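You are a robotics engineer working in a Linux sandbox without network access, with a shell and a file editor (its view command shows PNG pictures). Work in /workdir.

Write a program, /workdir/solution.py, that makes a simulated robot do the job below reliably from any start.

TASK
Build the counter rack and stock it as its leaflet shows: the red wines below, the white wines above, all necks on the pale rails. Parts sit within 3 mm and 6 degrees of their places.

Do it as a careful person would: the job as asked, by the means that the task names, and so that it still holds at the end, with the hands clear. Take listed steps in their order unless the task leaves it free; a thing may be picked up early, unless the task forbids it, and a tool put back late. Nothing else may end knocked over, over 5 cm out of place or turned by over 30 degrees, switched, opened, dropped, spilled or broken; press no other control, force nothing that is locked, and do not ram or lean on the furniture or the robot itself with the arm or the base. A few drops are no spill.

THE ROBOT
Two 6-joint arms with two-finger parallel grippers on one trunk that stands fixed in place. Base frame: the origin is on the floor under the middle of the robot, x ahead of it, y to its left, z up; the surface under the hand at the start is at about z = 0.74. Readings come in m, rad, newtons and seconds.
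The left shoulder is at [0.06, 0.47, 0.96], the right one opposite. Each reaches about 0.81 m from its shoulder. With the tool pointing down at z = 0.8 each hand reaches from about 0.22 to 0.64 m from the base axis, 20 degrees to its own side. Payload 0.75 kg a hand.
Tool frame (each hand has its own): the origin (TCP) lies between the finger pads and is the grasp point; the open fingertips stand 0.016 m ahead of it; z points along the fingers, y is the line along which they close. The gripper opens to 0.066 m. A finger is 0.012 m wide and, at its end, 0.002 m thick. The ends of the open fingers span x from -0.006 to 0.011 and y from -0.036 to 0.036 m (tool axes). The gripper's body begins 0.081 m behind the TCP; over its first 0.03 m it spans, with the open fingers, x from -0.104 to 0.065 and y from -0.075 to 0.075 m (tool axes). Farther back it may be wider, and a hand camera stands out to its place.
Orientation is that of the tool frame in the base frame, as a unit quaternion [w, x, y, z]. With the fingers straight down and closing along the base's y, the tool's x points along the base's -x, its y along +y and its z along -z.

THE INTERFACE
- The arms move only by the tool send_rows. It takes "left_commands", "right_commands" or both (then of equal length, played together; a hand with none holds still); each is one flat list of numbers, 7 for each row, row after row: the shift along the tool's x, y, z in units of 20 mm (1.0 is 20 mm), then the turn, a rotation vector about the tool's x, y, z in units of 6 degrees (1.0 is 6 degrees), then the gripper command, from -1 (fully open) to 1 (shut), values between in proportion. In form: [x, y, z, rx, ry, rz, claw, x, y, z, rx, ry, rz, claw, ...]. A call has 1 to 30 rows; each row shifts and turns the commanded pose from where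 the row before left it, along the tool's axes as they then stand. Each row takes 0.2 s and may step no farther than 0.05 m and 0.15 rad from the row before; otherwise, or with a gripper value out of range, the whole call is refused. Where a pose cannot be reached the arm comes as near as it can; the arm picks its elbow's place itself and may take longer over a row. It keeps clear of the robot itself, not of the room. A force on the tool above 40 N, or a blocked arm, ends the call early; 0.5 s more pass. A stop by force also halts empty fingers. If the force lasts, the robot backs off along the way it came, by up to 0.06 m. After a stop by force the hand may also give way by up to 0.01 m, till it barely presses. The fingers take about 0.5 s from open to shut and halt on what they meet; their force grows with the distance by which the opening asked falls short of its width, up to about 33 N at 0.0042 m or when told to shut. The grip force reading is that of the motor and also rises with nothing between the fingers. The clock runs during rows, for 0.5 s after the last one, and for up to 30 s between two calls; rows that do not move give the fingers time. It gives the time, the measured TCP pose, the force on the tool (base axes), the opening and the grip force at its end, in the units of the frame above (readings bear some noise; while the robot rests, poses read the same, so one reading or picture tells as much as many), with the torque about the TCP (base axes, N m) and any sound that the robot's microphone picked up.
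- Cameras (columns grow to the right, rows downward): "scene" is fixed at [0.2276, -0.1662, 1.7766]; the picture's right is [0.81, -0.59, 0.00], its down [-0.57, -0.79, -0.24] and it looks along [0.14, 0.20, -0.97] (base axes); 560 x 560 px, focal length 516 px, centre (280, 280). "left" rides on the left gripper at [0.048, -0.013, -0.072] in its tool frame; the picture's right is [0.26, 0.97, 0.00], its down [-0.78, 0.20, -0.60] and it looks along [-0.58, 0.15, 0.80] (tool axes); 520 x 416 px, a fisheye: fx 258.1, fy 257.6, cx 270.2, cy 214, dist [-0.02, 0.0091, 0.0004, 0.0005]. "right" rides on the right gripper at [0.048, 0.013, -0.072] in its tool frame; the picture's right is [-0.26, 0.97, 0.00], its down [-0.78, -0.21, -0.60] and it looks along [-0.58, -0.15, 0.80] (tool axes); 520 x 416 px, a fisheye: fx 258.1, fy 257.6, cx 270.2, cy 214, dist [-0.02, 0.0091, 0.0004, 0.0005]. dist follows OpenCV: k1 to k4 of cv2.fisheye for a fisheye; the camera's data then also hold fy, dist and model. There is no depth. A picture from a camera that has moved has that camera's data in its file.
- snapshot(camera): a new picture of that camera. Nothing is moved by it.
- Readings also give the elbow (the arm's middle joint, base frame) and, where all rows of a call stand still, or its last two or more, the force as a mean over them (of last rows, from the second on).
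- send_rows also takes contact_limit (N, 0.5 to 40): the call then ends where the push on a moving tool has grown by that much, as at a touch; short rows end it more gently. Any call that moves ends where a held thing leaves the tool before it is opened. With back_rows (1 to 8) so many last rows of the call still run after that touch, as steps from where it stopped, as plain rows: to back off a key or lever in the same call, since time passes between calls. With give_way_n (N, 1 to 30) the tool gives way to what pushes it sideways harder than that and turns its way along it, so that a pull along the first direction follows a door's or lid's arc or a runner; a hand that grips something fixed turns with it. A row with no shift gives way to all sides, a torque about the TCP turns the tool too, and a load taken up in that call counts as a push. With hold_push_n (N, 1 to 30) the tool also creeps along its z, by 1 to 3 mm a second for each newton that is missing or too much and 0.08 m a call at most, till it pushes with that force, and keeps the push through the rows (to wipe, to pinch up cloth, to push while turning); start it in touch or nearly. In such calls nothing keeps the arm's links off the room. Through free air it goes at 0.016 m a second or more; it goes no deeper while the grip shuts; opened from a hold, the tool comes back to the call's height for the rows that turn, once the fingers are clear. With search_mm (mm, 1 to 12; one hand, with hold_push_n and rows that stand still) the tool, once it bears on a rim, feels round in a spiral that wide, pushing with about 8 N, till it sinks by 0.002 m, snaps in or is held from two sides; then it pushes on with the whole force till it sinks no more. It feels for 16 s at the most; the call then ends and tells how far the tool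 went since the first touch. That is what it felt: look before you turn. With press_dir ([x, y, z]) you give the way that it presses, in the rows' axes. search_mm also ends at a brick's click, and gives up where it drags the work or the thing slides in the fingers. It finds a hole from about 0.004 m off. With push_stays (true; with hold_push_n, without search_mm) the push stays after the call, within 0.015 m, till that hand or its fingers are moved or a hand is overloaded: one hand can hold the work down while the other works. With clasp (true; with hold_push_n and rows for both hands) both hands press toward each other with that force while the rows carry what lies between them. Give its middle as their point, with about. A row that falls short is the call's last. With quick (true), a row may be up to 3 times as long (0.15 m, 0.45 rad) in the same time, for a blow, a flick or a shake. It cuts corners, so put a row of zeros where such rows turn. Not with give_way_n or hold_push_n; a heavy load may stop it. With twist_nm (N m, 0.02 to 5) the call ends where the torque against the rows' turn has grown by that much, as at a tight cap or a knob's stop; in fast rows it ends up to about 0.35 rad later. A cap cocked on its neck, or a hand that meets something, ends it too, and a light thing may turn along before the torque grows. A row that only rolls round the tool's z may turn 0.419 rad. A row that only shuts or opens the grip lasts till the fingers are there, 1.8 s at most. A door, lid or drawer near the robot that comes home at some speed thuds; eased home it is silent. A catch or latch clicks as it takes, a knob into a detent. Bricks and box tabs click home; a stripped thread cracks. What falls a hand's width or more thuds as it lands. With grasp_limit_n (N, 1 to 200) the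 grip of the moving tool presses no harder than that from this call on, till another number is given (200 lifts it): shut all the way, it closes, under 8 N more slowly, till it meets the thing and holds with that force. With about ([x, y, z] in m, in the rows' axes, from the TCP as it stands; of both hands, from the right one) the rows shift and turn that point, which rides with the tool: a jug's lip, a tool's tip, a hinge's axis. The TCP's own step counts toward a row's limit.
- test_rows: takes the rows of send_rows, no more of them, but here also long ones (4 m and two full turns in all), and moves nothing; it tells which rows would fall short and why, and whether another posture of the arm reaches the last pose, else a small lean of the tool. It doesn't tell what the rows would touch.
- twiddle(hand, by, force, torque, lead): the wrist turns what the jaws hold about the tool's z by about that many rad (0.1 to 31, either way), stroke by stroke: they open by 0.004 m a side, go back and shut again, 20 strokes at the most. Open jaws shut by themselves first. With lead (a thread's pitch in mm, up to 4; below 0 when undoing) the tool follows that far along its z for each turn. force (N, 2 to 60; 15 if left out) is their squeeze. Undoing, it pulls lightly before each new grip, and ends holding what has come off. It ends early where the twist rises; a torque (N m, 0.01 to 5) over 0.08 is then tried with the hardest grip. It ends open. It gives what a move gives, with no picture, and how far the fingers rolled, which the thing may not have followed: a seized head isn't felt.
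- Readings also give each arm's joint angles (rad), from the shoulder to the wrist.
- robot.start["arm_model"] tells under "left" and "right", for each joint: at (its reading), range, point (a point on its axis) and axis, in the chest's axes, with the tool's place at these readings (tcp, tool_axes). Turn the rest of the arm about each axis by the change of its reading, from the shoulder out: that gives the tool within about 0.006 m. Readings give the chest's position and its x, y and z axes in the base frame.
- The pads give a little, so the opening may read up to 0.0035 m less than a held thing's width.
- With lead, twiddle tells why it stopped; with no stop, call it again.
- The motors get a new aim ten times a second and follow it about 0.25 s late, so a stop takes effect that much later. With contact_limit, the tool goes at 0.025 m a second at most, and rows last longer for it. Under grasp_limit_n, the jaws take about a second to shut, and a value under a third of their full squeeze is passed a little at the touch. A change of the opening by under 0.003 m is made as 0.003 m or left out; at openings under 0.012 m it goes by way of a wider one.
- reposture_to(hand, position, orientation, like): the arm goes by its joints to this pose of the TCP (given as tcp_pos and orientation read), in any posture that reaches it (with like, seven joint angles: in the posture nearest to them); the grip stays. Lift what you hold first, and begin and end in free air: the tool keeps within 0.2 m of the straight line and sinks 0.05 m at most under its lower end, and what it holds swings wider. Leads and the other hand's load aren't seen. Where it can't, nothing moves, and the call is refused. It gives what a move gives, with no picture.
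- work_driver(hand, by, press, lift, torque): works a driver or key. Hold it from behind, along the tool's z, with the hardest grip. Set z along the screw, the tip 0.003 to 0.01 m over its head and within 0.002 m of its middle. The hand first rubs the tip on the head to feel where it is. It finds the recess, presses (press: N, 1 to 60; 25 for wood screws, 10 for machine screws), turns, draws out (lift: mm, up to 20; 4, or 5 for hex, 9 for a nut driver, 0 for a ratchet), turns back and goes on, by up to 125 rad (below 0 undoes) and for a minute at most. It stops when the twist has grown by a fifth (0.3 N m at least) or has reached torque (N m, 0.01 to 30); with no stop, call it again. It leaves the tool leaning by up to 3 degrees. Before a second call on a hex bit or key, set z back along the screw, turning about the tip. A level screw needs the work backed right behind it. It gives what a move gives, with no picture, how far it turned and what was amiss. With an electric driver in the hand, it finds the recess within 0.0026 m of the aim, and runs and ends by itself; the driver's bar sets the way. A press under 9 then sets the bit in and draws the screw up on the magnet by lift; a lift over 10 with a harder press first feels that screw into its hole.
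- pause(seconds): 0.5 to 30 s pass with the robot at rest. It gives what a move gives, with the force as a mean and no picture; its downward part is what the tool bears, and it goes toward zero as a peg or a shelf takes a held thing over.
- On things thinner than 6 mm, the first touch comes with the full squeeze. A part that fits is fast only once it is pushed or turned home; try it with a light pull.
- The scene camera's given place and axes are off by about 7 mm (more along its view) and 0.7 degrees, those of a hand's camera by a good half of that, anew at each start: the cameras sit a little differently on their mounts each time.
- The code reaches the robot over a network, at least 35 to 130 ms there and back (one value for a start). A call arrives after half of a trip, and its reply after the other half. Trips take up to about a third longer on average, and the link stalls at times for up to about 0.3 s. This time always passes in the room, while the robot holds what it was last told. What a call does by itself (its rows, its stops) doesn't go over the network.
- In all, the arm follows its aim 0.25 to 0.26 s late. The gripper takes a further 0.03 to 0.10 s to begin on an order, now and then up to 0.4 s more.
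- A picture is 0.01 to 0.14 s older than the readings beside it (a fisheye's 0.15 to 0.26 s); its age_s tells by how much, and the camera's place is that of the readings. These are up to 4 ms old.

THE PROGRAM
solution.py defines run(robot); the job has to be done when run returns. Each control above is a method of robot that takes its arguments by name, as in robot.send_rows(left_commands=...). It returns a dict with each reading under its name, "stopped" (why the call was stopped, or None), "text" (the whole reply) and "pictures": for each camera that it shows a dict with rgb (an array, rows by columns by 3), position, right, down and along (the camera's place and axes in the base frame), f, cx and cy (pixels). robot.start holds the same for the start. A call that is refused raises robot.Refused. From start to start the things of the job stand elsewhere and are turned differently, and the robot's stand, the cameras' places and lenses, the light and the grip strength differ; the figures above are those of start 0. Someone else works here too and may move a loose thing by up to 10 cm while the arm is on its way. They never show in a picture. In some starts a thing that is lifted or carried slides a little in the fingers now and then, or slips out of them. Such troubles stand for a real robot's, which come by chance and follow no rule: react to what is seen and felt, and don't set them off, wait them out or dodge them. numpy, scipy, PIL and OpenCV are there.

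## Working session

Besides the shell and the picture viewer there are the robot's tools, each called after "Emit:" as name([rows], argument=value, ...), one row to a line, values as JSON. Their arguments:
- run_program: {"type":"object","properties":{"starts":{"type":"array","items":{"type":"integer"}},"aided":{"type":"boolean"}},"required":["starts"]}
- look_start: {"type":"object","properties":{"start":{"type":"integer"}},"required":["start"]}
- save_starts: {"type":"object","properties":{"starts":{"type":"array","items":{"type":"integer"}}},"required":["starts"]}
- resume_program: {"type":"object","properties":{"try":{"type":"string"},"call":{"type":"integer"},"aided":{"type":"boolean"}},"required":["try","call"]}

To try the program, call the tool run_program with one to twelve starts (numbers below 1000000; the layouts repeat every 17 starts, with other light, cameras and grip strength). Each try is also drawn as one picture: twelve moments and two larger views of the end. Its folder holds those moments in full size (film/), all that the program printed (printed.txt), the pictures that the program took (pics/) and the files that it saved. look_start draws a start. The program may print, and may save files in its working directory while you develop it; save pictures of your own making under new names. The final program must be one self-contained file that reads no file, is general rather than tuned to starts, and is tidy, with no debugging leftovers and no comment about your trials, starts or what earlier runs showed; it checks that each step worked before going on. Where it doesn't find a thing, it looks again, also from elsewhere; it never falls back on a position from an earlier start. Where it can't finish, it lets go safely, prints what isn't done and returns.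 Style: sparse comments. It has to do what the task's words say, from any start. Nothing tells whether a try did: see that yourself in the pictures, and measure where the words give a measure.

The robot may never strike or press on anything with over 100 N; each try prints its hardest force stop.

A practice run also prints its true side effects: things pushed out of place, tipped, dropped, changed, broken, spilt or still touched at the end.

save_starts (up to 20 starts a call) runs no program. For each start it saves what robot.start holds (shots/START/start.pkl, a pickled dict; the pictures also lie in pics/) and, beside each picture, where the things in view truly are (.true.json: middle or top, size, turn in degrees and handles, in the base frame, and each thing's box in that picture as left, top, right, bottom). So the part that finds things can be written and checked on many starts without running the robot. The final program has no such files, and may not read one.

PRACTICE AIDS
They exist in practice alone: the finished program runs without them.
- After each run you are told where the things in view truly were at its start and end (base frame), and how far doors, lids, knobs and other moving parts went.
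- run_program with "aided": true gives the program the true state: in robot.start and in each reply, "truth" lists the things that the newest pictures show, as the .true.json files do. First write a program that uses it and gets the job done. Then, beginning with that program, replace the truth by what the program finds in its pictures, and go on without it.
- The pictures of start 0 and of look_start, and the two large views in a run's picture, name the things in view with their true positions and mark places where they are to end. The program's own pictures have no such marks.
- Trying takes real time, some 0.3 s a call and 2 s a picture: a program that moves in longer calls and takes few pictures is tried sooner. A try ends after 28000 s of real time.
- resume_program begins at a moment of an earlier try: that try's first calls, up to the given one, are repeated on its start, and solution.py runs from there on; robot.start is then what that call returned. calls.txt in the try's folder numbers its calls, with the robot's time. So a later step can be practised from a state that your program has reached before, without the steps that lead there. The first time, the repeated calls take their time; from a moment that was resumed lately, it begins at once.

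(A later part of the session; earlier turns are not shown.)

```bash
cd /workdir/dev && cat src/10_geom.py src/20_shapes.py src/30_vision.py
```

```text
"""Builds the counter rack and stocks it: red wines, posts, upper rails, white wines."""
import itertools

import cv2
import numpy as np
from scipy.spatial.transform import Rotation

MM = 0.001
DEG = np.pi / 180
EX, EY, EZ = np.eye(3)


# ---------------------------------------------------------------- geometry

def rx(a):
    c, s = np.cos(a), np.sin(a)
    return np.array([[1, 0, 0], [0, c, -s], [0, s, c]])


def ry(a):
    c, s = np.cos(a), np.sin(a)
    return np.array([[c, 0, s], [0, 1, 0], [-s, 0, c]])


def rz(a):
    c, s = np.cos(a), np.sin(a)
    return np.array([[c, -s, 0], [s, c, 0], [0, 0, 1]])


def rot(vector):
    return cv2.Rodrigues(np.array(vector, float))[0]


def rotvec(R):
    return Rotation.from_matrix(R).as_rotvec()


def norm(v):
    return np.linalg.norm(v, axis=-1)


def unit(v):
    return v / (norm(v)[..., None] + 1e-12)


def angle(a, b):
    return np.arccos(np.clip(unit(a) @ unit(b), -1, 1))


def swing(a, b):
    """The least turn that takes direction a to direction b."""
    return rot(unit(np.cross(a, b)) * angle(a, b))


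def frame(p=(0, 0, 0), R=np.eye(3)):
    T = np.eye(4)
    T[:3, :3], T[:3, 3] = R, p
    return T


def frames(places, turns, dtype=float):
    """Every turn at every place."""
    T = np.tile(np.eye(4, dtype=dtype), (len(turns), len(places), 1, 1))
    T[..., :3, 3], T[..., :3, :3] = places, np.array(turns)[:, None]
    return T.reshape(-1, 4, 4)


def grid(*axes):
    return np.stack(np.meshgrid(*axes), -1).reshape(-1, len(axes))


def inv(T):
    return frame(-T[:3, :3].T @ T[:3, 3], T[:3, :3].T)


def apply(T, P):
    """Points of the frame T (or of each of several frames) in the room."""
    return np.asarray(P, float) @ T[..., :3, :3].swapaxes(-1, -2) + (T[:3, 3] if T.ndim == 2 else T[..., None, :3, 3])


def local(T, P):
    return (np.asarray(P, float) - T[:3, 3]) @ T[:3, :3]


def shifted(T, step):
    return frame(T[:3, 3] + step, T[:3, :3])


def twisted(T, d, pivot=None):
    """T shifted by d[:3] and turned by d[3:] about the pivot (its own origin if none)."""
    pivot = T[:3, 3] if pivot is None else pivot
    R = rot(d[3:])
    return frame(pivot + R @ (T[:3, 3] - pivot) + d[:3], R @ T[:3, :3])


def twist(A, B):
    """The shift and turn that take frame A to frame B."""
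    return np.r_[B[:3, 3] - A[:3, 3], rotvec(B[:3, :3] @ A[:3, :3].T)]


def between(A, B, share):
    return twisted(A, twist(A, B) * share)


def spread(shift_mm, turn_deg, R=np.eye(3)):
    """Square root of a pose covariance, given along the axes R."""
    S = np.zeros((6, 6))
    S[:3, :3] = R * (np.ones(3) * shift_mm * MM)
    S[3:, 3:] = R * (np.ones(3) * turn_deg * DEG)
    return S


def levered(S, lever):
    """The spread of a pose that lies by the lever away from where S holds."""
    return np.r_[S[:3] + np.cross(S[3:].T, lever).T, S[3:]]


def root(C):
    values, vectors = np.linalg.eigh(C)
    return vectors * np.sqrt(np.maximum(values, 0))


# ---------------------------------------------------------------- the parts

RAIL_HALF = np.array([11, 104, 14]) * MM
RAIL_X = 57.5 * MM
HOLE_Y, HOLE_R = 89 * MM, 5.65 * MM
NOTCH_Y = 36 * MM
PALE_NOTCH, DARK_NOTCH = (14.7 * MM, 19.7 * MM), (26.6 * MM, 20 * MM)  # radius, height of the centre
PLATE_HALF = np.array([75, 103.4, 6]) * MM
POST_R, POST_HALF = 9 * MM, 22.5 * MM
PIN_R, PIN_END = 5 * MM, 35.5 * MM
BOTTLE_R, BOTTLE_HALF, CAP_R, CAP_Z = 25.7 * MM, 93.6 * MM, 13.6 * MM, 52.4 * MM
GLASS = np.array([(-91, 25.7), (12, 25.7), (16, 25.35), (20, 24.5), (24, 22.85), (28, 20.7), (32, 17.8), (36, 15.35),
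                  (40, 13.9), (44, 13.4), (52.4, 12.8)]) * MM  # height and radius
BOARD_HALF = np.array([164.5, 384.8, 4.7]) * MM
BLOCK_HALF = np.array([12.8, 12.8, 5.9]) * MM
LEAFLET_HALF, LEAFLET_LEAN = np.array([153, 210, 1]) * MM, 60 * DEG
TABLE_Z, BOARD_Z, BASE_X = 0.74, 0.75, -40 * MM
RAILS, BOTTLES = ("pale", "dark"), ("white", "red")
PLATFORM = (0.2, 0.835)  # front and top of the robot's own stand
BLOCKS = grid([-90, -10], [-160, 160], [0]) * MM
CRADLES = grid([-44], [-333, -245, 245, 333], [0]) * MM
CHOCK_HALF, CHOCK_AT = np.array([35, 3.2, 2.5]) * MM, np.array([38.5, 19, 2.5]) * MM


def box_distance(P, half):
    q = np.abs(P) - half
    return norm(np.maximum(q, 0)) + np.minimum(q.max(-1), 0)


def rod_distance(P, radius, half):
    a, b = np.hypot(P[..., 0], P[..., 1]) - radius, np.abs(P[..., 2]) - half
    return np.hypot(np.maximum(a, 0), np.maximum(b, 0)) + np.minimum(np.maximum(a, b), 0)


def polyline(corners, step=3 * MM, dark=None):
    """Edge samples as rows of: point, step along the edge, direction to the darker side."""
    rows = []
    corners = np.asarray(corners, float)
    for a, b in zip(corners, corners[1:]):
        n = max(1, round(norm(b - a) / step + 0.017))
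        P = a + (np.arange(n)[:, None] + 0.5) / n * (b - a)
        rows.append(np.c_[P, np.tile((b - a) / n, (n, 1)), np.tile(np.zeros(3) if dark is None else dark, (n, 1))])
    return np.vstack(rows)


def ring(centre, radius, n=24, hole=False):
    a = (np.arange(n) + 0.5) * 2 * np.pi / n
    out = np.c_[np.cos(a), np.sin(a), 0 * a]
    return np.c_[centre + radius * out, np.cross(EZ, out) * 2 * np.pi * radius / n, -out * hole]


def rectangle(half, z, step=3 * MM):
    return polyline([(x * half[0], y * half[1], z) for x, y in ((1, 1), (1, -1), (-1, -1), (-1, 1), (1, 1))], step)


def moved(edges, step):
    return edges + np.r_[step, np.zeros(6)]


class Shape:
    half = None
    lines = np.zeros((0, 9))

    @property
    def skin(self):
        return self.lines[::2, :3]

    def distance(self, P):
        return box_distance(P, self.half)

    def edges(self, eye):
        return self.lines


class Box(Shape):
    def __init__(self, half, step=3 * MM, hole=False):
        self.half = np.asarray(half, float)
        self.lines = np.vstack([rectangle(half, half[2], step), rectangle(half, -half[2], step)]
                               + [ring(half[2] * EZ, HOLE_R, hole=True)] * hole)


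class Rail(Shape):
    """Long along y, notches up."""

    def __init__(self, notch):
        self.half, self.notch = RAIL_HALF, notch
        (w, l, h), (r, zc) = RAIL_HALF, notch
        a = np.linspace(-1, 1, 13) * np.arccos((zc - h) / r)
        arcs = [(y + r * np.sin(t), zc - r * np.cos(t)) for y in (-NOTCH_Y, NOTCH_Y) for t in a]
        outline = [(-l, -h), (-l, h)] + arcs + [(l, h), (l, -h), (-l, -h)]
        across = [(y, z) for y, z in outline[:-1] if abs(z) > h - 1e-6]
        self.lines = np.vstack([polyline([(x, y, z) for y, z in outline]) for x in (-w, w)]
                               + [polyline([(-w, y, z), (w, y, z)]) for y, z in across]
                               + [ring((0, y, z), HOLE_R, hole=True) for y in (-HOLE_Y, HOLE_Y) for z in (-h, h)])

    def distance(self, P):
        notch = self.notch[0] - np.hypot(np.abs(P[..., 1]) - NOTCH_Y, P[..., 2] - self.notch[1])
        return np.maximum(box_distance(P, self.half), notch)


class Turned(Shape):
    """A body of revolution about z, given by stretches of (z, radius)."""

    def __init__(self, stretches, rings):
        self.side = np.vstack([polyline([(r, 0, z) for z, r in s], 2.5 * MM) for s in stretches])
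        self.lines = np.vstack([ring(z * EZ, r, n) for z, r, n in rings])

    @property
    def skin(self):
        return np.vstack([self.lines[:, :3]] + [self.side[::3, :3] @ rz(a) for a in np.arange(12) * np.pi / 6])

    def edges(self, eye):
        r, z, dr, dz = self.side[:, [0, 2, 3, 5]].T
        cos = (r - dr / dz * (z - eye[2])) / (np.hypot(eye[0], eye[1]) + 1e-9)
        rows = [self.lines]
        for sign in (1, -1):
            a = np.arctan2(eye[1], eye[0]) + sign * np.arccos(np.clip(cos, -1, 1))
            c, s = np.cos(a), np.sin(a)
            step = np.c_[dr * c, dr * s, dz] * np.where(np.abs(cos) < 1, 1, 1e-3)[:, None]
            rows.append(np.c_[r * c, r * s, z, step, np.zeros((len(r), 3))])
        return np.vstack(rows)


class Post(Turned):
    def __init__(self):
        self.half = np.array([POST_R, POST_R, PIN_END])
        chamfer = 1 * MM
        super().__init__([[(-POST_HALF, POST_R), (POST_HALF, POST_R)]]
                         + [[(s * POST_HALF, PIN_R), (s * (PIN_END - chamfer), PIN_R)] for s in (-1, 1)],
                         [(s * POST_HALF, POST_R, 28) for s in (-1, 1)]
                         + [(s * PIN_END, PIN_R - chamfer, 16) for s in (-1, 1)])

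    def distance(self, P):
        return np.minimum(rod_distance(P, POST_R, POST_HALF), rod_distance(P, PIN_R, PIN_END))


class Bottle(Turned):
    """Neck toward +z. Bright glass looks wider by its halo."""

    def __init__(self, halo=0.0):
        self.half = np.array([BOTTLE_R, BOTTLE_R, BOTTLE_HALF])
        glass = GLASS + (0, halo)
        super().__init__([glass, [(CAP_Z, CAP_R), (BOTTLE_HALF - 1 * MM, CAP_R)]],
                         [(CAP_Z, CAP_R, 36), (BOTTLE_HALF, CAP_R - 0.8 * MM, 36), (*glass[0], 48),
                          (-BOTTLE_HALF, BOTTLE_R - 2.5 * MM, 48)])

    def distance(self, P):
        return rod_distance(P, np.interp(P[..., 2], *GLASS.T), BOTTLE_HALF)


class Group(Shape):
    def __init__(self, members):
        self.members = [(shape, np.array(at, float)) for shape, at in members]
        self.half = np.max([np.abs(at) + shape.half for shape, at in self.members], 0)
        self.lines = np.vstack([moved(shape.lines, at) for shape, at in self.members])

    def distance(self, P):
        d = self.members[0][0].distance(P - self.members[0][1])
        for shape, at in self.members[1:]:
            near = np.abs(P[..., 1] - at[1]) - shape.half[1] < d
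            d[near] = np.minimum(d[near], shape.distance(P[near] - at))
        return d


class Board(Group):
    """Origin in the middle of its top."""

    def __init__(self):
        block, chock = Box(BLOCK_HALF, hole=True), Box(CHOCK_HALF, 6 * MM)
        super().__init__([(Box(BOARD_HALF, 6 * MM), -BOARD_HALF[2] * EZ)]
                         + [(block, at + BLOCK_HALF[2] * EZ) for at in BLOCKS]
                         + [(chock, at + CHOCK_AT * (1, side, 1)) for at in CRADLES for side in (-1, 1)])


class Base(Group):
    """Origin in the middle of its underside, the dark rail toward +x."""

    def __init__(self):
        z = 2 * PLATE_HALF[2] + RAIL_HALF[2]
        super().__init__([(Box(PLATE_HALF), PLATE_HALF[2] * EZ),
                          (Rail(PALE_NOTCH), (-RAIL_X, 0, z)), (Rail(DARK_NOTCH), (RAIL_X, 0, z))])
        self.lines = self.lines[self.distance(self.lines[:, :3] + 0.5 * MM * EZ) > -0.3 * MM]


SHAPES = {"board": Board(), "base": Base(), "post": Post(), "pale": Rail(PALE_NOTCH), "dark": Rail(DARK_NOTCH),
          "red": Bottle(), "white": Bottle(0.4 * MM), "leaflet": Box(LEAFLET_HALF, 8 * MM)}


class Thing:
    def __init__(self, kind, T, shape=None):
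        self.kind, self.T = kind, T
        self.shape = shape or SHAPES[kind]
        self.seat = None

    @property
    def p(self):
        return self.T[:3, 3]

    def distance(self, P):
        return self.shape.distance(local(self.T, P))

    @property
    def axis(self):
        return self.T[:3, self.shape.half.argmax()]

    def spine(self, share):
        """Points along that share of its length."""
        return self.p + np.outer(np.linspace(-share, share, 9), self.axis * self.shape.half.max())

    def edges(self, eye):
        rows = self.shape.edges(local(self.T, eye))
        return moved((rows.reshape(-1, 3, 3) @ self.T[:3, :3].T).reshape(-1, 9), self.p)

    def hides(self, P, eye):
        """Which of the points it hides from the eye."""
        A = local(self.T, P)
        D = local(self.T, eye) - A
        length = norm(D)
        D = D / length[:, None] + 1e-9
        a, b = (-self.shape.half - A) / D, (self.shape.half - A) / D
        enter = np.maximum(np.minimum(a, b).max(1), 0)
        leave = np.minimum(np.maximum(a, b).min(1), length)
        hidden = leave > enter + 0.3 * MM
        if hidden.any():
            share = np.array([0.01, 0.04, 0.1, 0.18, 0.28, 0.39, 0.5, 0.61, 0.72, 0.83, 0.94])
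            t = enter[hidden, None] + (leave - enter)[hidden, None] * share
            hidden[hidden] = self.shape.distance(A[hidden, None] + t[..., None] * D[hidden, None]).min(1) < -0.15 * MM
        return hidden


# ---------------------------------------------------------------- the rack

PIN = PIN_END - POST_HALF
RAIL_TOP = 2 * (PLATE_HALF[2] + RAIL_HALF[2])
STOREY = 2 * (POST_HALF + RAIL_HALF[2])
BOTTLE_X, BOTTLE_Z = -1.7 * MM, 45.6 * MM
LYING = ry(np.pi / 2)
NECK_TO_PALE = rz(np.pi) @ LYING


class Slot:
    """A place in the rack, in the frame of its base."""

    def __init__(self, kind, p, R=np.eye(3)):
        self.kind, self.pose = kind, frame(p, R)


# The leaflet's steps.
STEPS = ([Slot("red", (BOTTLE_X, y, BOTTLE_Z), NECK_TO_PALE) for y in (-NOTCH_Y, NOTCH_Y)],
         [Slot("post", (x, y, RAIL_TOP + POST_HALF)) for x in (-RAIL_X, RAIL_X) for y in (-HOLE_Y, HOLE_Y)],
         [Slot(kind, (x, 0, RAIL_TOP + STOREY - RAIL_HALF[2])) for kind, x in zip(RAILS, (-RAIL_X, RAIL_X))],
         [Slot("white", (BOTTLE_X, y, BOTTLE_Z + STOREY), NECK_TO_PALE) for y in (-NOTCH_Y, NOTCH_Y)])
SLOTS = [slot for step in STEPS for slot in step]


# ---------------------------------------------------------------- the hand

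TIP_Z, PAD_X = 15.75 * MM, 3.5 * MM
PAD = np.array([PAD_X, 0, 8 * MM])
FULL_WIDTH = 66 * MM
# Cuts through a finger: z, x from and to, y from and to (counted from the pad's end).
FINGER = np.array([[-78, -22, 22, 7, 28], [-52, -26, 26, 6.8, 27], [-38, -20.4, 27, 5.5, 25], [-29, -17, 18, 4.6, 22],
                   [-12, -10.9, 14.4, 2.8, 14.5], [15.75, -0.75, 8.8, 0.1, 2.3]]).T * MM


def box_points(low, high, step):
    P = grid(*[np.linspace(a, b, int(np.ceil((b - a) / step)) + 1) for a, b in zip(low, high)])
    return P[(np.isclose(P, low) | np.isclose(P, high)).any(1)]


class FingerOutline(Shape):
    """The edges of the dark fingers that the hand's camera sees, in the tool's frame."""

    def __init__(self, width):
        self.half = np.zeros(3)
        lines = (([(8.95, 2.65, 15), (14.38, 14.51, -12)], -EX), ([(-1.01, 0.1, 15), (-21.02, 5.68, -40)], EX),
                 ([(7.95, 0.12, 15.75), (0, 0.12, 15.75)], -EZ))
        self.lines = np.vstack([polyline((np.array(ends) * MM + width / 2 * EY) * (1, side, 1), 1.5 * MM, dark)
                                for ends, dark in lines for side in (1, -1)])


class Fingers(Shape):
    """Both fingers, a little swollen, as they block the view."""

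    def __init__(self, width):
        self.width = width
        self.half = np.array([29 * MM, width / 2 + 30 * MM, 80 * MM])

    def distance(self, P):
        x, y, z = P[..., 0], np.abs(P[..., 1]) - self.width / 2, P[..., 2]
        x0, x1, y0, y1 = (np.interp(z, FINGER[0], row) for row in FINGER[1:])
        return np.max([x0 - x, x - x1, y0 - y, y - y1, z - TIP_Z], 0) - 1.1 * MM


def finger_points():
    cuts = []
    for z in TIP_Z - np.array([0, 4, 9, 15, 22, 30, 38, 46, 54, 62, 71, 81, 91]) * MM:
< truncated lines 420-429 >
...TS = np.vstack([box_points(*box, step * MM) for box, step in zip(BODY, (13, 17, 11, 16, 24))])


class Hand(Fingers):
    """A whole hand, as it stands in the way of the other one."""

    def __init__(self, width):
        super().__init__(width)
        self.half = np.abs(BODY).max((0, 1))

    def distance(self, P):
        return np.min([super().distance(P)] + [box_distance(P - (low + high) / 2, (high - low) / 2) for low, high in BODY], 0)


def hand_points(width):
    finger = FINGER_POINTS + width / 2 * EY
    return np.vstack([finger, finger * (1, -1, 1), BODY_POINTS])


# ---------------------------------------------------------------- pictures

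class View:
    """A picture with its camera; T is the camera's frame (x right, y down, z along)."""

    def __init__(self, picture):
        self.rgb = np.asarray(picture["rgb"])
        u, _, v = np.linalg.svd(np.array([picture["right"], picture["down"], picture["along"]], float).T)
        self.T = frame(picture["position"], u @ v)
        self.f = np.array([picture["f"], picture.get("fy", picture["f"])], float)
        self.c = np.array([picture["cx"], picture["cy"]], float)
        self.k = np.array(picture["dist"], float) if picture.get("model") == "fisheye" else None
        self.smooth = cv2.GaussianBlur(self.rgb.astype(np.float32), (0, 0), 0.7)
        self.usable = np.zeros(self.rgb.shape[:2], np.uint8)
        self.usable[3:-3, 3:-3] = 1
        if self.k is not None:
            v, u = np.indices(self.usable.shape)
            self.usable[(np.hypot(u - self.c[0], v - self.c[1]) > 1.03 * self.f[0]) | (v > 0.9 * len(v))] = 0
        self.open = self.usable.copy()
        self.ridges, self.maps = None, {}

    @property
    def eye(self):
        return self.T[:3, 3]

    def bend(self, t):
        k, t2 = self.k, t * t
        return 1 + t2 * (k[0] + t2 * (k[1] + t2 * (k[2] + t2 * k[3])))

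    def project(self, P):
        Q = local(self.T, P)
        if self.k is None:
            return Q[..., :2] / np.maximum(Q[..., 2:], 1e-4) * self.f + self.c
        r = np.hypot(Q[..., 0], Q[..., 1]) + 1e-12
        t = np.arctan2(r, Q[..., 2])
        return Q[..., :2] * (t * self.bend(t) / r)[..., None] * self.f + self.c

    def at(self, image, uv):
        """Nearest pixels of the image; its border stands for all that lies outside."""
        u = np.clip(np.rint(uv[..., 0]), 0, image.shape[1] - 1).astype(np.intp)
        v = np.clip(np.rint(uv[..., 1]), 0, image.shape[0] - 1).astype(np.intp)
        return image[v, u]

    def cover(self, mask, P, margin):
        """Clears the mask where the convex hull of the points shows."""
        P = P[local(self.T, P)[:, 2] > 5 * MM]
        if len(P) > 2:
            hull = cv2.convexHull(np.clip(np.rint(self.project(P)), -3000, 3000).astype(np.int32))
            cv2.fillConvexPoly(mask, hull, 0)
            cv2.polylines(mask, [hull], True, 0, 2 * margin + 1)

    def visible(self, P, blockers):
        seen = self.at(self.usable, self.project(P)) > 0
        for thing in blockers:
            if seen.any():
                seen[seen] = ~thing.hides(P[seen], self.eye)
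        return seen

    def slope(self, P):
        """Pixels per metre: the picture's two axes by the room's three."""
        uv = self.project(P)
        return uv, np.stack([self.project(P + 1e-5 * e) - uv for e in np.eye(3)], -1) / 1e-5

    def strength(self, uv, normal, sign, reach):
        """Edge strength on short lines across the expected edges."""
        offsets = np.arange(-reach - 2, reach + 3)
        grid = (uv[:, None] + offsets[:, None] * normal[:, None]).astype(np.float32)
        line = cv2.remap(self.smooth, grid[..., 0], grid[..., 1], cv2.INTER_LINEAR, borderMode=cv2.BORDER_REPLICATE)
        change = (line[:, 2:] - line[:, :-2]) / 2
        size = norm(change) * (change.sum(-1) * sign[:, None] <= 0)
        return size, (line[:, 2:] + line[:, :-2]).mean(-1) / 2


class Outline:
    """The edges of a thing as the view should show them."""

    def __init__(self, view, thing, seen):
        rows = thing.edges(view.eye)[seen]
        self.P = rows[:, :3]
        self.uv, self.slope = view.slope(self.P)
        along = np.einsum("nij,nj->ni", self.slope, rows[:, 3:6])
        self.weight = np.minimum(norm(along) / 3, 1)
        self.normal = unit(np.c_[along[:, 1], -along[:, 0]])
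        self.pull = np.einsum("ni,nij->nj", self.normal, self.slope)
        self.sign = np.sign((self.pull * rows[:, 6:]).sum(1))
        self.across = np.abs(unit(rows[:, 3:6]) @ thing.axis) < 0.93

    def jacobian(self, pivot):
        return np.c_[self.pull, np.cross(self.P - pivot, self.pull)]

    def peaks(self, view, reach):
        """Offsets of the edges found across each sample, and how clear each is."""
        size, level = view.strength(self.uv, self.normal, self.sign, reach)
        left, mid, right = size[:, :-2], size[:, 1:-1], size[:, 2:]
        offset = np.arange(-reach, reach + 1) + 0.5 * (left - right) / np.minimum(left - 2 * mid + right, -1e-6)
        contrast = mid / (0.035 * level[:, 1:-1] + 3.5)
        clear = np.where((mid >= left) & (mid > right), contrast ** 2 / (1 + contrast ** 2), 0) ** 2
        return np.where(clear > 0, offset, 0), clear


def fit(views, fixed, loose=(), held=(), blockers=(), camera=None, pivot=None, reaches=(6, 3, 2)):
    """Moves the first view's camera and the loose and held things till their edges match the pictures.

    camera is the spread of that camera's pose about the pivot; loose and held are pairs of thing and
    spread, and held things ride with the camera. Gives each thing's share of matched edges with the
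    number of its edges in sight, and the covariance of each moved pose.
    """
    pairs = list(loose) + list(held)
    things = list(fixed) + [thing for thing, _ in pairs]
    riding = [thing for thing, _ in held]
    spreads = [np.zeros((6, 6)) if camera is None else camera] + [S for _, S in pairs]
    pivot = views[0].eye if pivot is None else pivot
    first = [views[0].T] + [thing.T for thing, _ in pairs]
    x = np.zeros(6 * len(spreads))
    seen = {}
    for reach in reaches:
        blocks = []
        for view in views:
            if reach > 2 or view not in seen:
                points = [thing.edges(view.eye)[:, :3] for thing in things]
                seen[view] = np.split(view.visible(np.vstack(points), things + list(blockers)),
                                      np.cumsum([len(P) for P in points])[:-1])
            for i, thing in enumerate(things):
                if seen[view][i].any():
                    outline = Outline(view, thing, seen[view][i])
                    J = np.zeros((len(outline.P), len(x)))
                    if view is views[0] and thing not in riding:
                        J[:, :6] = -outline.jacobian(pivot) @ spreads[0]
                    k = i - len(fixed) + 1
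                    if k > 0:
                        J[:, 6 * k:6 * k + 6] = outline.jacobian(thing.p) @ spreads[k]
                    blocks.append((J, *outline.peaks(view, reach), outline.weight, outline.across, np.full(len(J), i)))
        if not blocks:
            return {thing: (0.0, 0.0) for thing in things}, [S @ S.T for S in spreads]
        J, offset, clear, weight, across, owner = (np.concatenate(part) for part in zip(*blocks))
        step = np.zeros(len(x))
        for width in np.geomspace(max(0.6 * reach, 0.7), max(0.22 * reach, 0.55), 6):
            odds = clear * np.exp(-0.5 * ((offset - (J @ step)[:, None]) / width) ** 2)
            total = odds.sum(1)
            aim = (odds * offset).sum(1) / (total + 1e-12)
            W = weight * total / (total + 0.12) * np.minimum(clear.max(1) + 0.1, 1) / max(1.2, width) ** 2
            H = (J * W[:, None]).T @ J + np.eye(len(x))
            step = np.linalg.solve(H, (J * W[:, None]).T @ aim - x)
        x += step
        moves = [S @ x[6 * k:6 * k + 6] for k, S in enumerate(spreads)]
        views[0].T = twisted(first[0], moves[0], pivot)
        for (thing, _), T, move in zip(pairs, first[1:], moves[1:]):
            thing.T = twisted(T, move)
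            if thing in riding:
                thing.T = twisted(thing.T, moves[0], pivot)
    match = (clear * np.exp(-0.5 * (offset - (J @ step)[:, None]) ** 2)).max(1) * weight
    counts = np.bincount(owner, weight, len(things))
    shares = np.minimum(np.bincount(owner, match, len(things)) / (counts + 1),
                        (np.bincount(owner, match * across, len(things)) + 3) / (np.bincount(owner, weight * across, len(things)) + 3) + 0.1)
    C = np.linalg.inv(H)
    return (dict(zip(things, zip(shares, counts))),
            [S @ C[6 * k:6 * k + 6, 6 * k:6 * k + 6] @ S.T for k, S in enumerate(spreads)])


def edge_maps(view, blur):
    """For each of eight directions: how near a clear edge across that direction is, from 0 to 255."""
    if view.ridges is None:
        gx, gy = (cv2.Sobel(view.smooth, cv2.CV_32F, *d, scale=1 / 8) for d in ((1, 0), (0, 1)))
        xx, yy, xy = (gx * gx).sum(-1), (gy * gy).sum(-1), (gx * gy).sum(-1)
        contrast = (xx + yy) / (0.035 * view.smooth.mean(-1) + 3.5) ** 2
        way = 0.5 * np.arctan2(2 * xy, xx - yy)
        size = np.sqrt(xx + yy)
        v, u = np.indices(size.shape, np.float32)
        crest = np.ones(size.shape, bool)
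        for s in (1, -1):
            crest &= size >= cv2.remap(size, u + s * np.cos(way), v + s * np.sin(way), cv2.INTER_LINEAR)
        clear = crest * (contrast / (1 + contrast)) ** 2 * view.usable
        view.ridges = [(clear * np.maximum(np.cos(2 * (way - k * np.pi / 8)), 0) ** 3).astype(np.float32) for k in range(8)]
    if blur not in view.maps:
        view.maps[blur] = np.stack([cv2.convertScaleAbs(cv2.GaussianBlur(r, (0, 0), blur), alpha=255 * 2.5 * blur) for r in view.ridges])
    return view.maps[blur]


def evidence(view, uv, normal, blur):
    maps = edge_maps(view, blur)
    way = np.rint(np.arctan2(normal[..., 1], normal[..., 0]) * 8 / np.pi).astype(np.intp) % 8
    u = np.clip(np.rint(uv[..., 0]), 0, maps.shape[2] - 1).astype(np.intp)
    v = np.clip(np.rint(uv[..., 1]), 0, maps.shape[1] - 1).astype(np.intp)
    return maps[way, v, u] / np.float32(255)


def template_scores(views, shape, rows, poses, blur):
    """Mean edge evidence for an outline in each of many poses. A round shape turns its x to the eye."""
    scores = []
    rows = rows.astype(np.float32)
    for some in np.array_split(poses, len(poses) * len(rows) // 100000 + 1):
        T, found, expected = some.astype(np.float32), 0, 4
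        for view in views:
            if isinstance(shape, Turned):
                T[:, :3, 1] = unit(np.cross(T[:, :3, 2], view.eye - T[:, :3, 3]))
                T[:, :3, 0] = np.cross(T[:, :3, 1], T[:, :3, 2])
            uv = view.project(apply(T, rows[:, :3]))
            along = view.project(apply(T, rows[:, :3] + rows[:, 3:6])) - uv
            weight = np.minimum(norm(along) / 3, 1) * view.at(view.open, uv)
            found = found + (weight * evidence(view, uv, along[..., ::-1] * (1, -1), blur)).sum(1)
            expected = expected + weight.sum(1)
        scores.append(found / expected)
    return np.concatenate(scores)


def hunt(views, things, blockers, S, pivot, seed=0, samples=260):
    """The shift and turn of the things together, within the spread S, that best meets the pictures' edges."""
    outlines = [Outline(view, thing, view.visible(thing.edges(view.eye)[:, :3], list(things) + list(blockers)))
                for view in views for thing in things]
    P, uv, slope, normal, weight, sign = (np.concatenate([getattr(o, name) for o in outlines])
                                          for name in ("P", "uv", "slope", "normal", "weight", "sign"))
    if weight.sum() < 5:
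        return np.zeros(6)
    rng = np.random.default_rng(seed)
    odds = weight * (1 + 2 * np.abs(sign))
    some = rng.choice(len(P), samples, p=odds / odds.sum())
    source = np.repeat(np.arange(len(outlines)) // len(things), [len(o.P) for o in outlines])[some]
    J = (np.concatenate([slope, np.cross((P - pivot)[:, None], slope)], 2)[some] @ S).astype(np.float32)
    mean, width = np.zeros(6), np.eye(6)
    for count, keep in ((2500, 50), (1000, 35), (700, 30), (500, 25), (300, 20)):
        x = mean + rng.normal(size=(count, 6)) @ width.T
        scatter = np.sqrt(((J @ width) ** 2).sum((1, 2)).mean() / 2)
        blur = min((1.2, 2.0, 3.2, 5.0), key=lambda b: abs(b - 0.45 * scatter))
        places = uv[some] + (x.astype(np.float32) @ J.reshape(-1, 6).T).reshape(count, -1, 2)
        score = sum(evidence(views[i], places[:, source == i], normal[some][source == i], blur).sum(1) for i in set(source))
        best = x[np.argsort(0.002 * (x * x).sum(1) - score / samples)[:keep]]
        share = np.linspace(1, 0.1, keep) ** 2
        mean = np.average(best, 0, share)
        width = root(np.cov(best.T, aweights=share) + 0.05 * width @ width.T)
    return S @ best[:5].mean(0)


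def felt_tone(red, green, blue):
    return 3 * np.clip(green - red - np.percentile(cv2.blur(green - red, (7, 7)), 97) + 0.1, -0.03, 0.07)


def paper_tone(red, green, blue):
    return blue


def find_sheet(views, tone, half, poses, filled=0.0):
    """The pose in which a rectangle is most clearly higher in tone than what surrounds it."""
    rim = rectangle(half, 0, 50 * MM)
    inward = 10 * MM * unit(np.cross(rim[:, 3:6], EZ))
    face = grid(np.linspace(-0.8, 0.8, 5), np.linspace(-0.92, 0.92, 13), [0]) * half
    score = np.zeros(len(poses))
    for view in views:
        image = np.where(view.usable, cv2.GaussianBlur(tone(*np.log(view.smooth + 10).transpose(2, 0, 1)), (0, 0), 3), np.nan)
        for some in np.array_split(np.arange(len(poses)), len(poses) // 1000 + 1):
            inside, outside, middle = (view.at(image, view.project(apply(poses[some], P)))
                                       for P in (rim[:, :3] + inward, rim[:, :3] - inward, face))
            score[some] += np.nansum(np.clip(inside - outside, -0.2, 0.3), 1) + filled * np.nansum(middle, 1)
    return poses[score.argmax()]


def find_mount(views, nominal, width):
    """The hand camera's true place on the tool, from the outline of the dark fingers."""
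    fingers = Thing("fingers", np.eye(4), FingerOutline(width))
    shifts = grid(*[np.arange(-n, n + 1) * 1.2 * MM for n in (11, 8, 13)])
    score = 0
    for view in views:
        view.T = nominal
        outline = Outline(view, fingers, slice(0, None, 2))
        grey = np.log(cv2.GaussianBlur(view.smooth.mean(-1), (0, 0), 1.5) + 15)
        uv, inward = view.project(outline.P - shifts[:, None]), 3.5 * outline.normal * outline.sign[:, None]
        score = score + np.clip(view.at(grey, uv - inward) - view.at(grey, uv + inward), -0.3, 0.6).mean(1)
    for view in views:
        view.T = shifted(nominal, shifts[score.argmax()])
    coarse = views[0].T
    fit(views, [], loose=[(fingers, spread(3, 0.25))], reaches=(4, 3, 2))
    return inv(fingers.T) @ coarse
```

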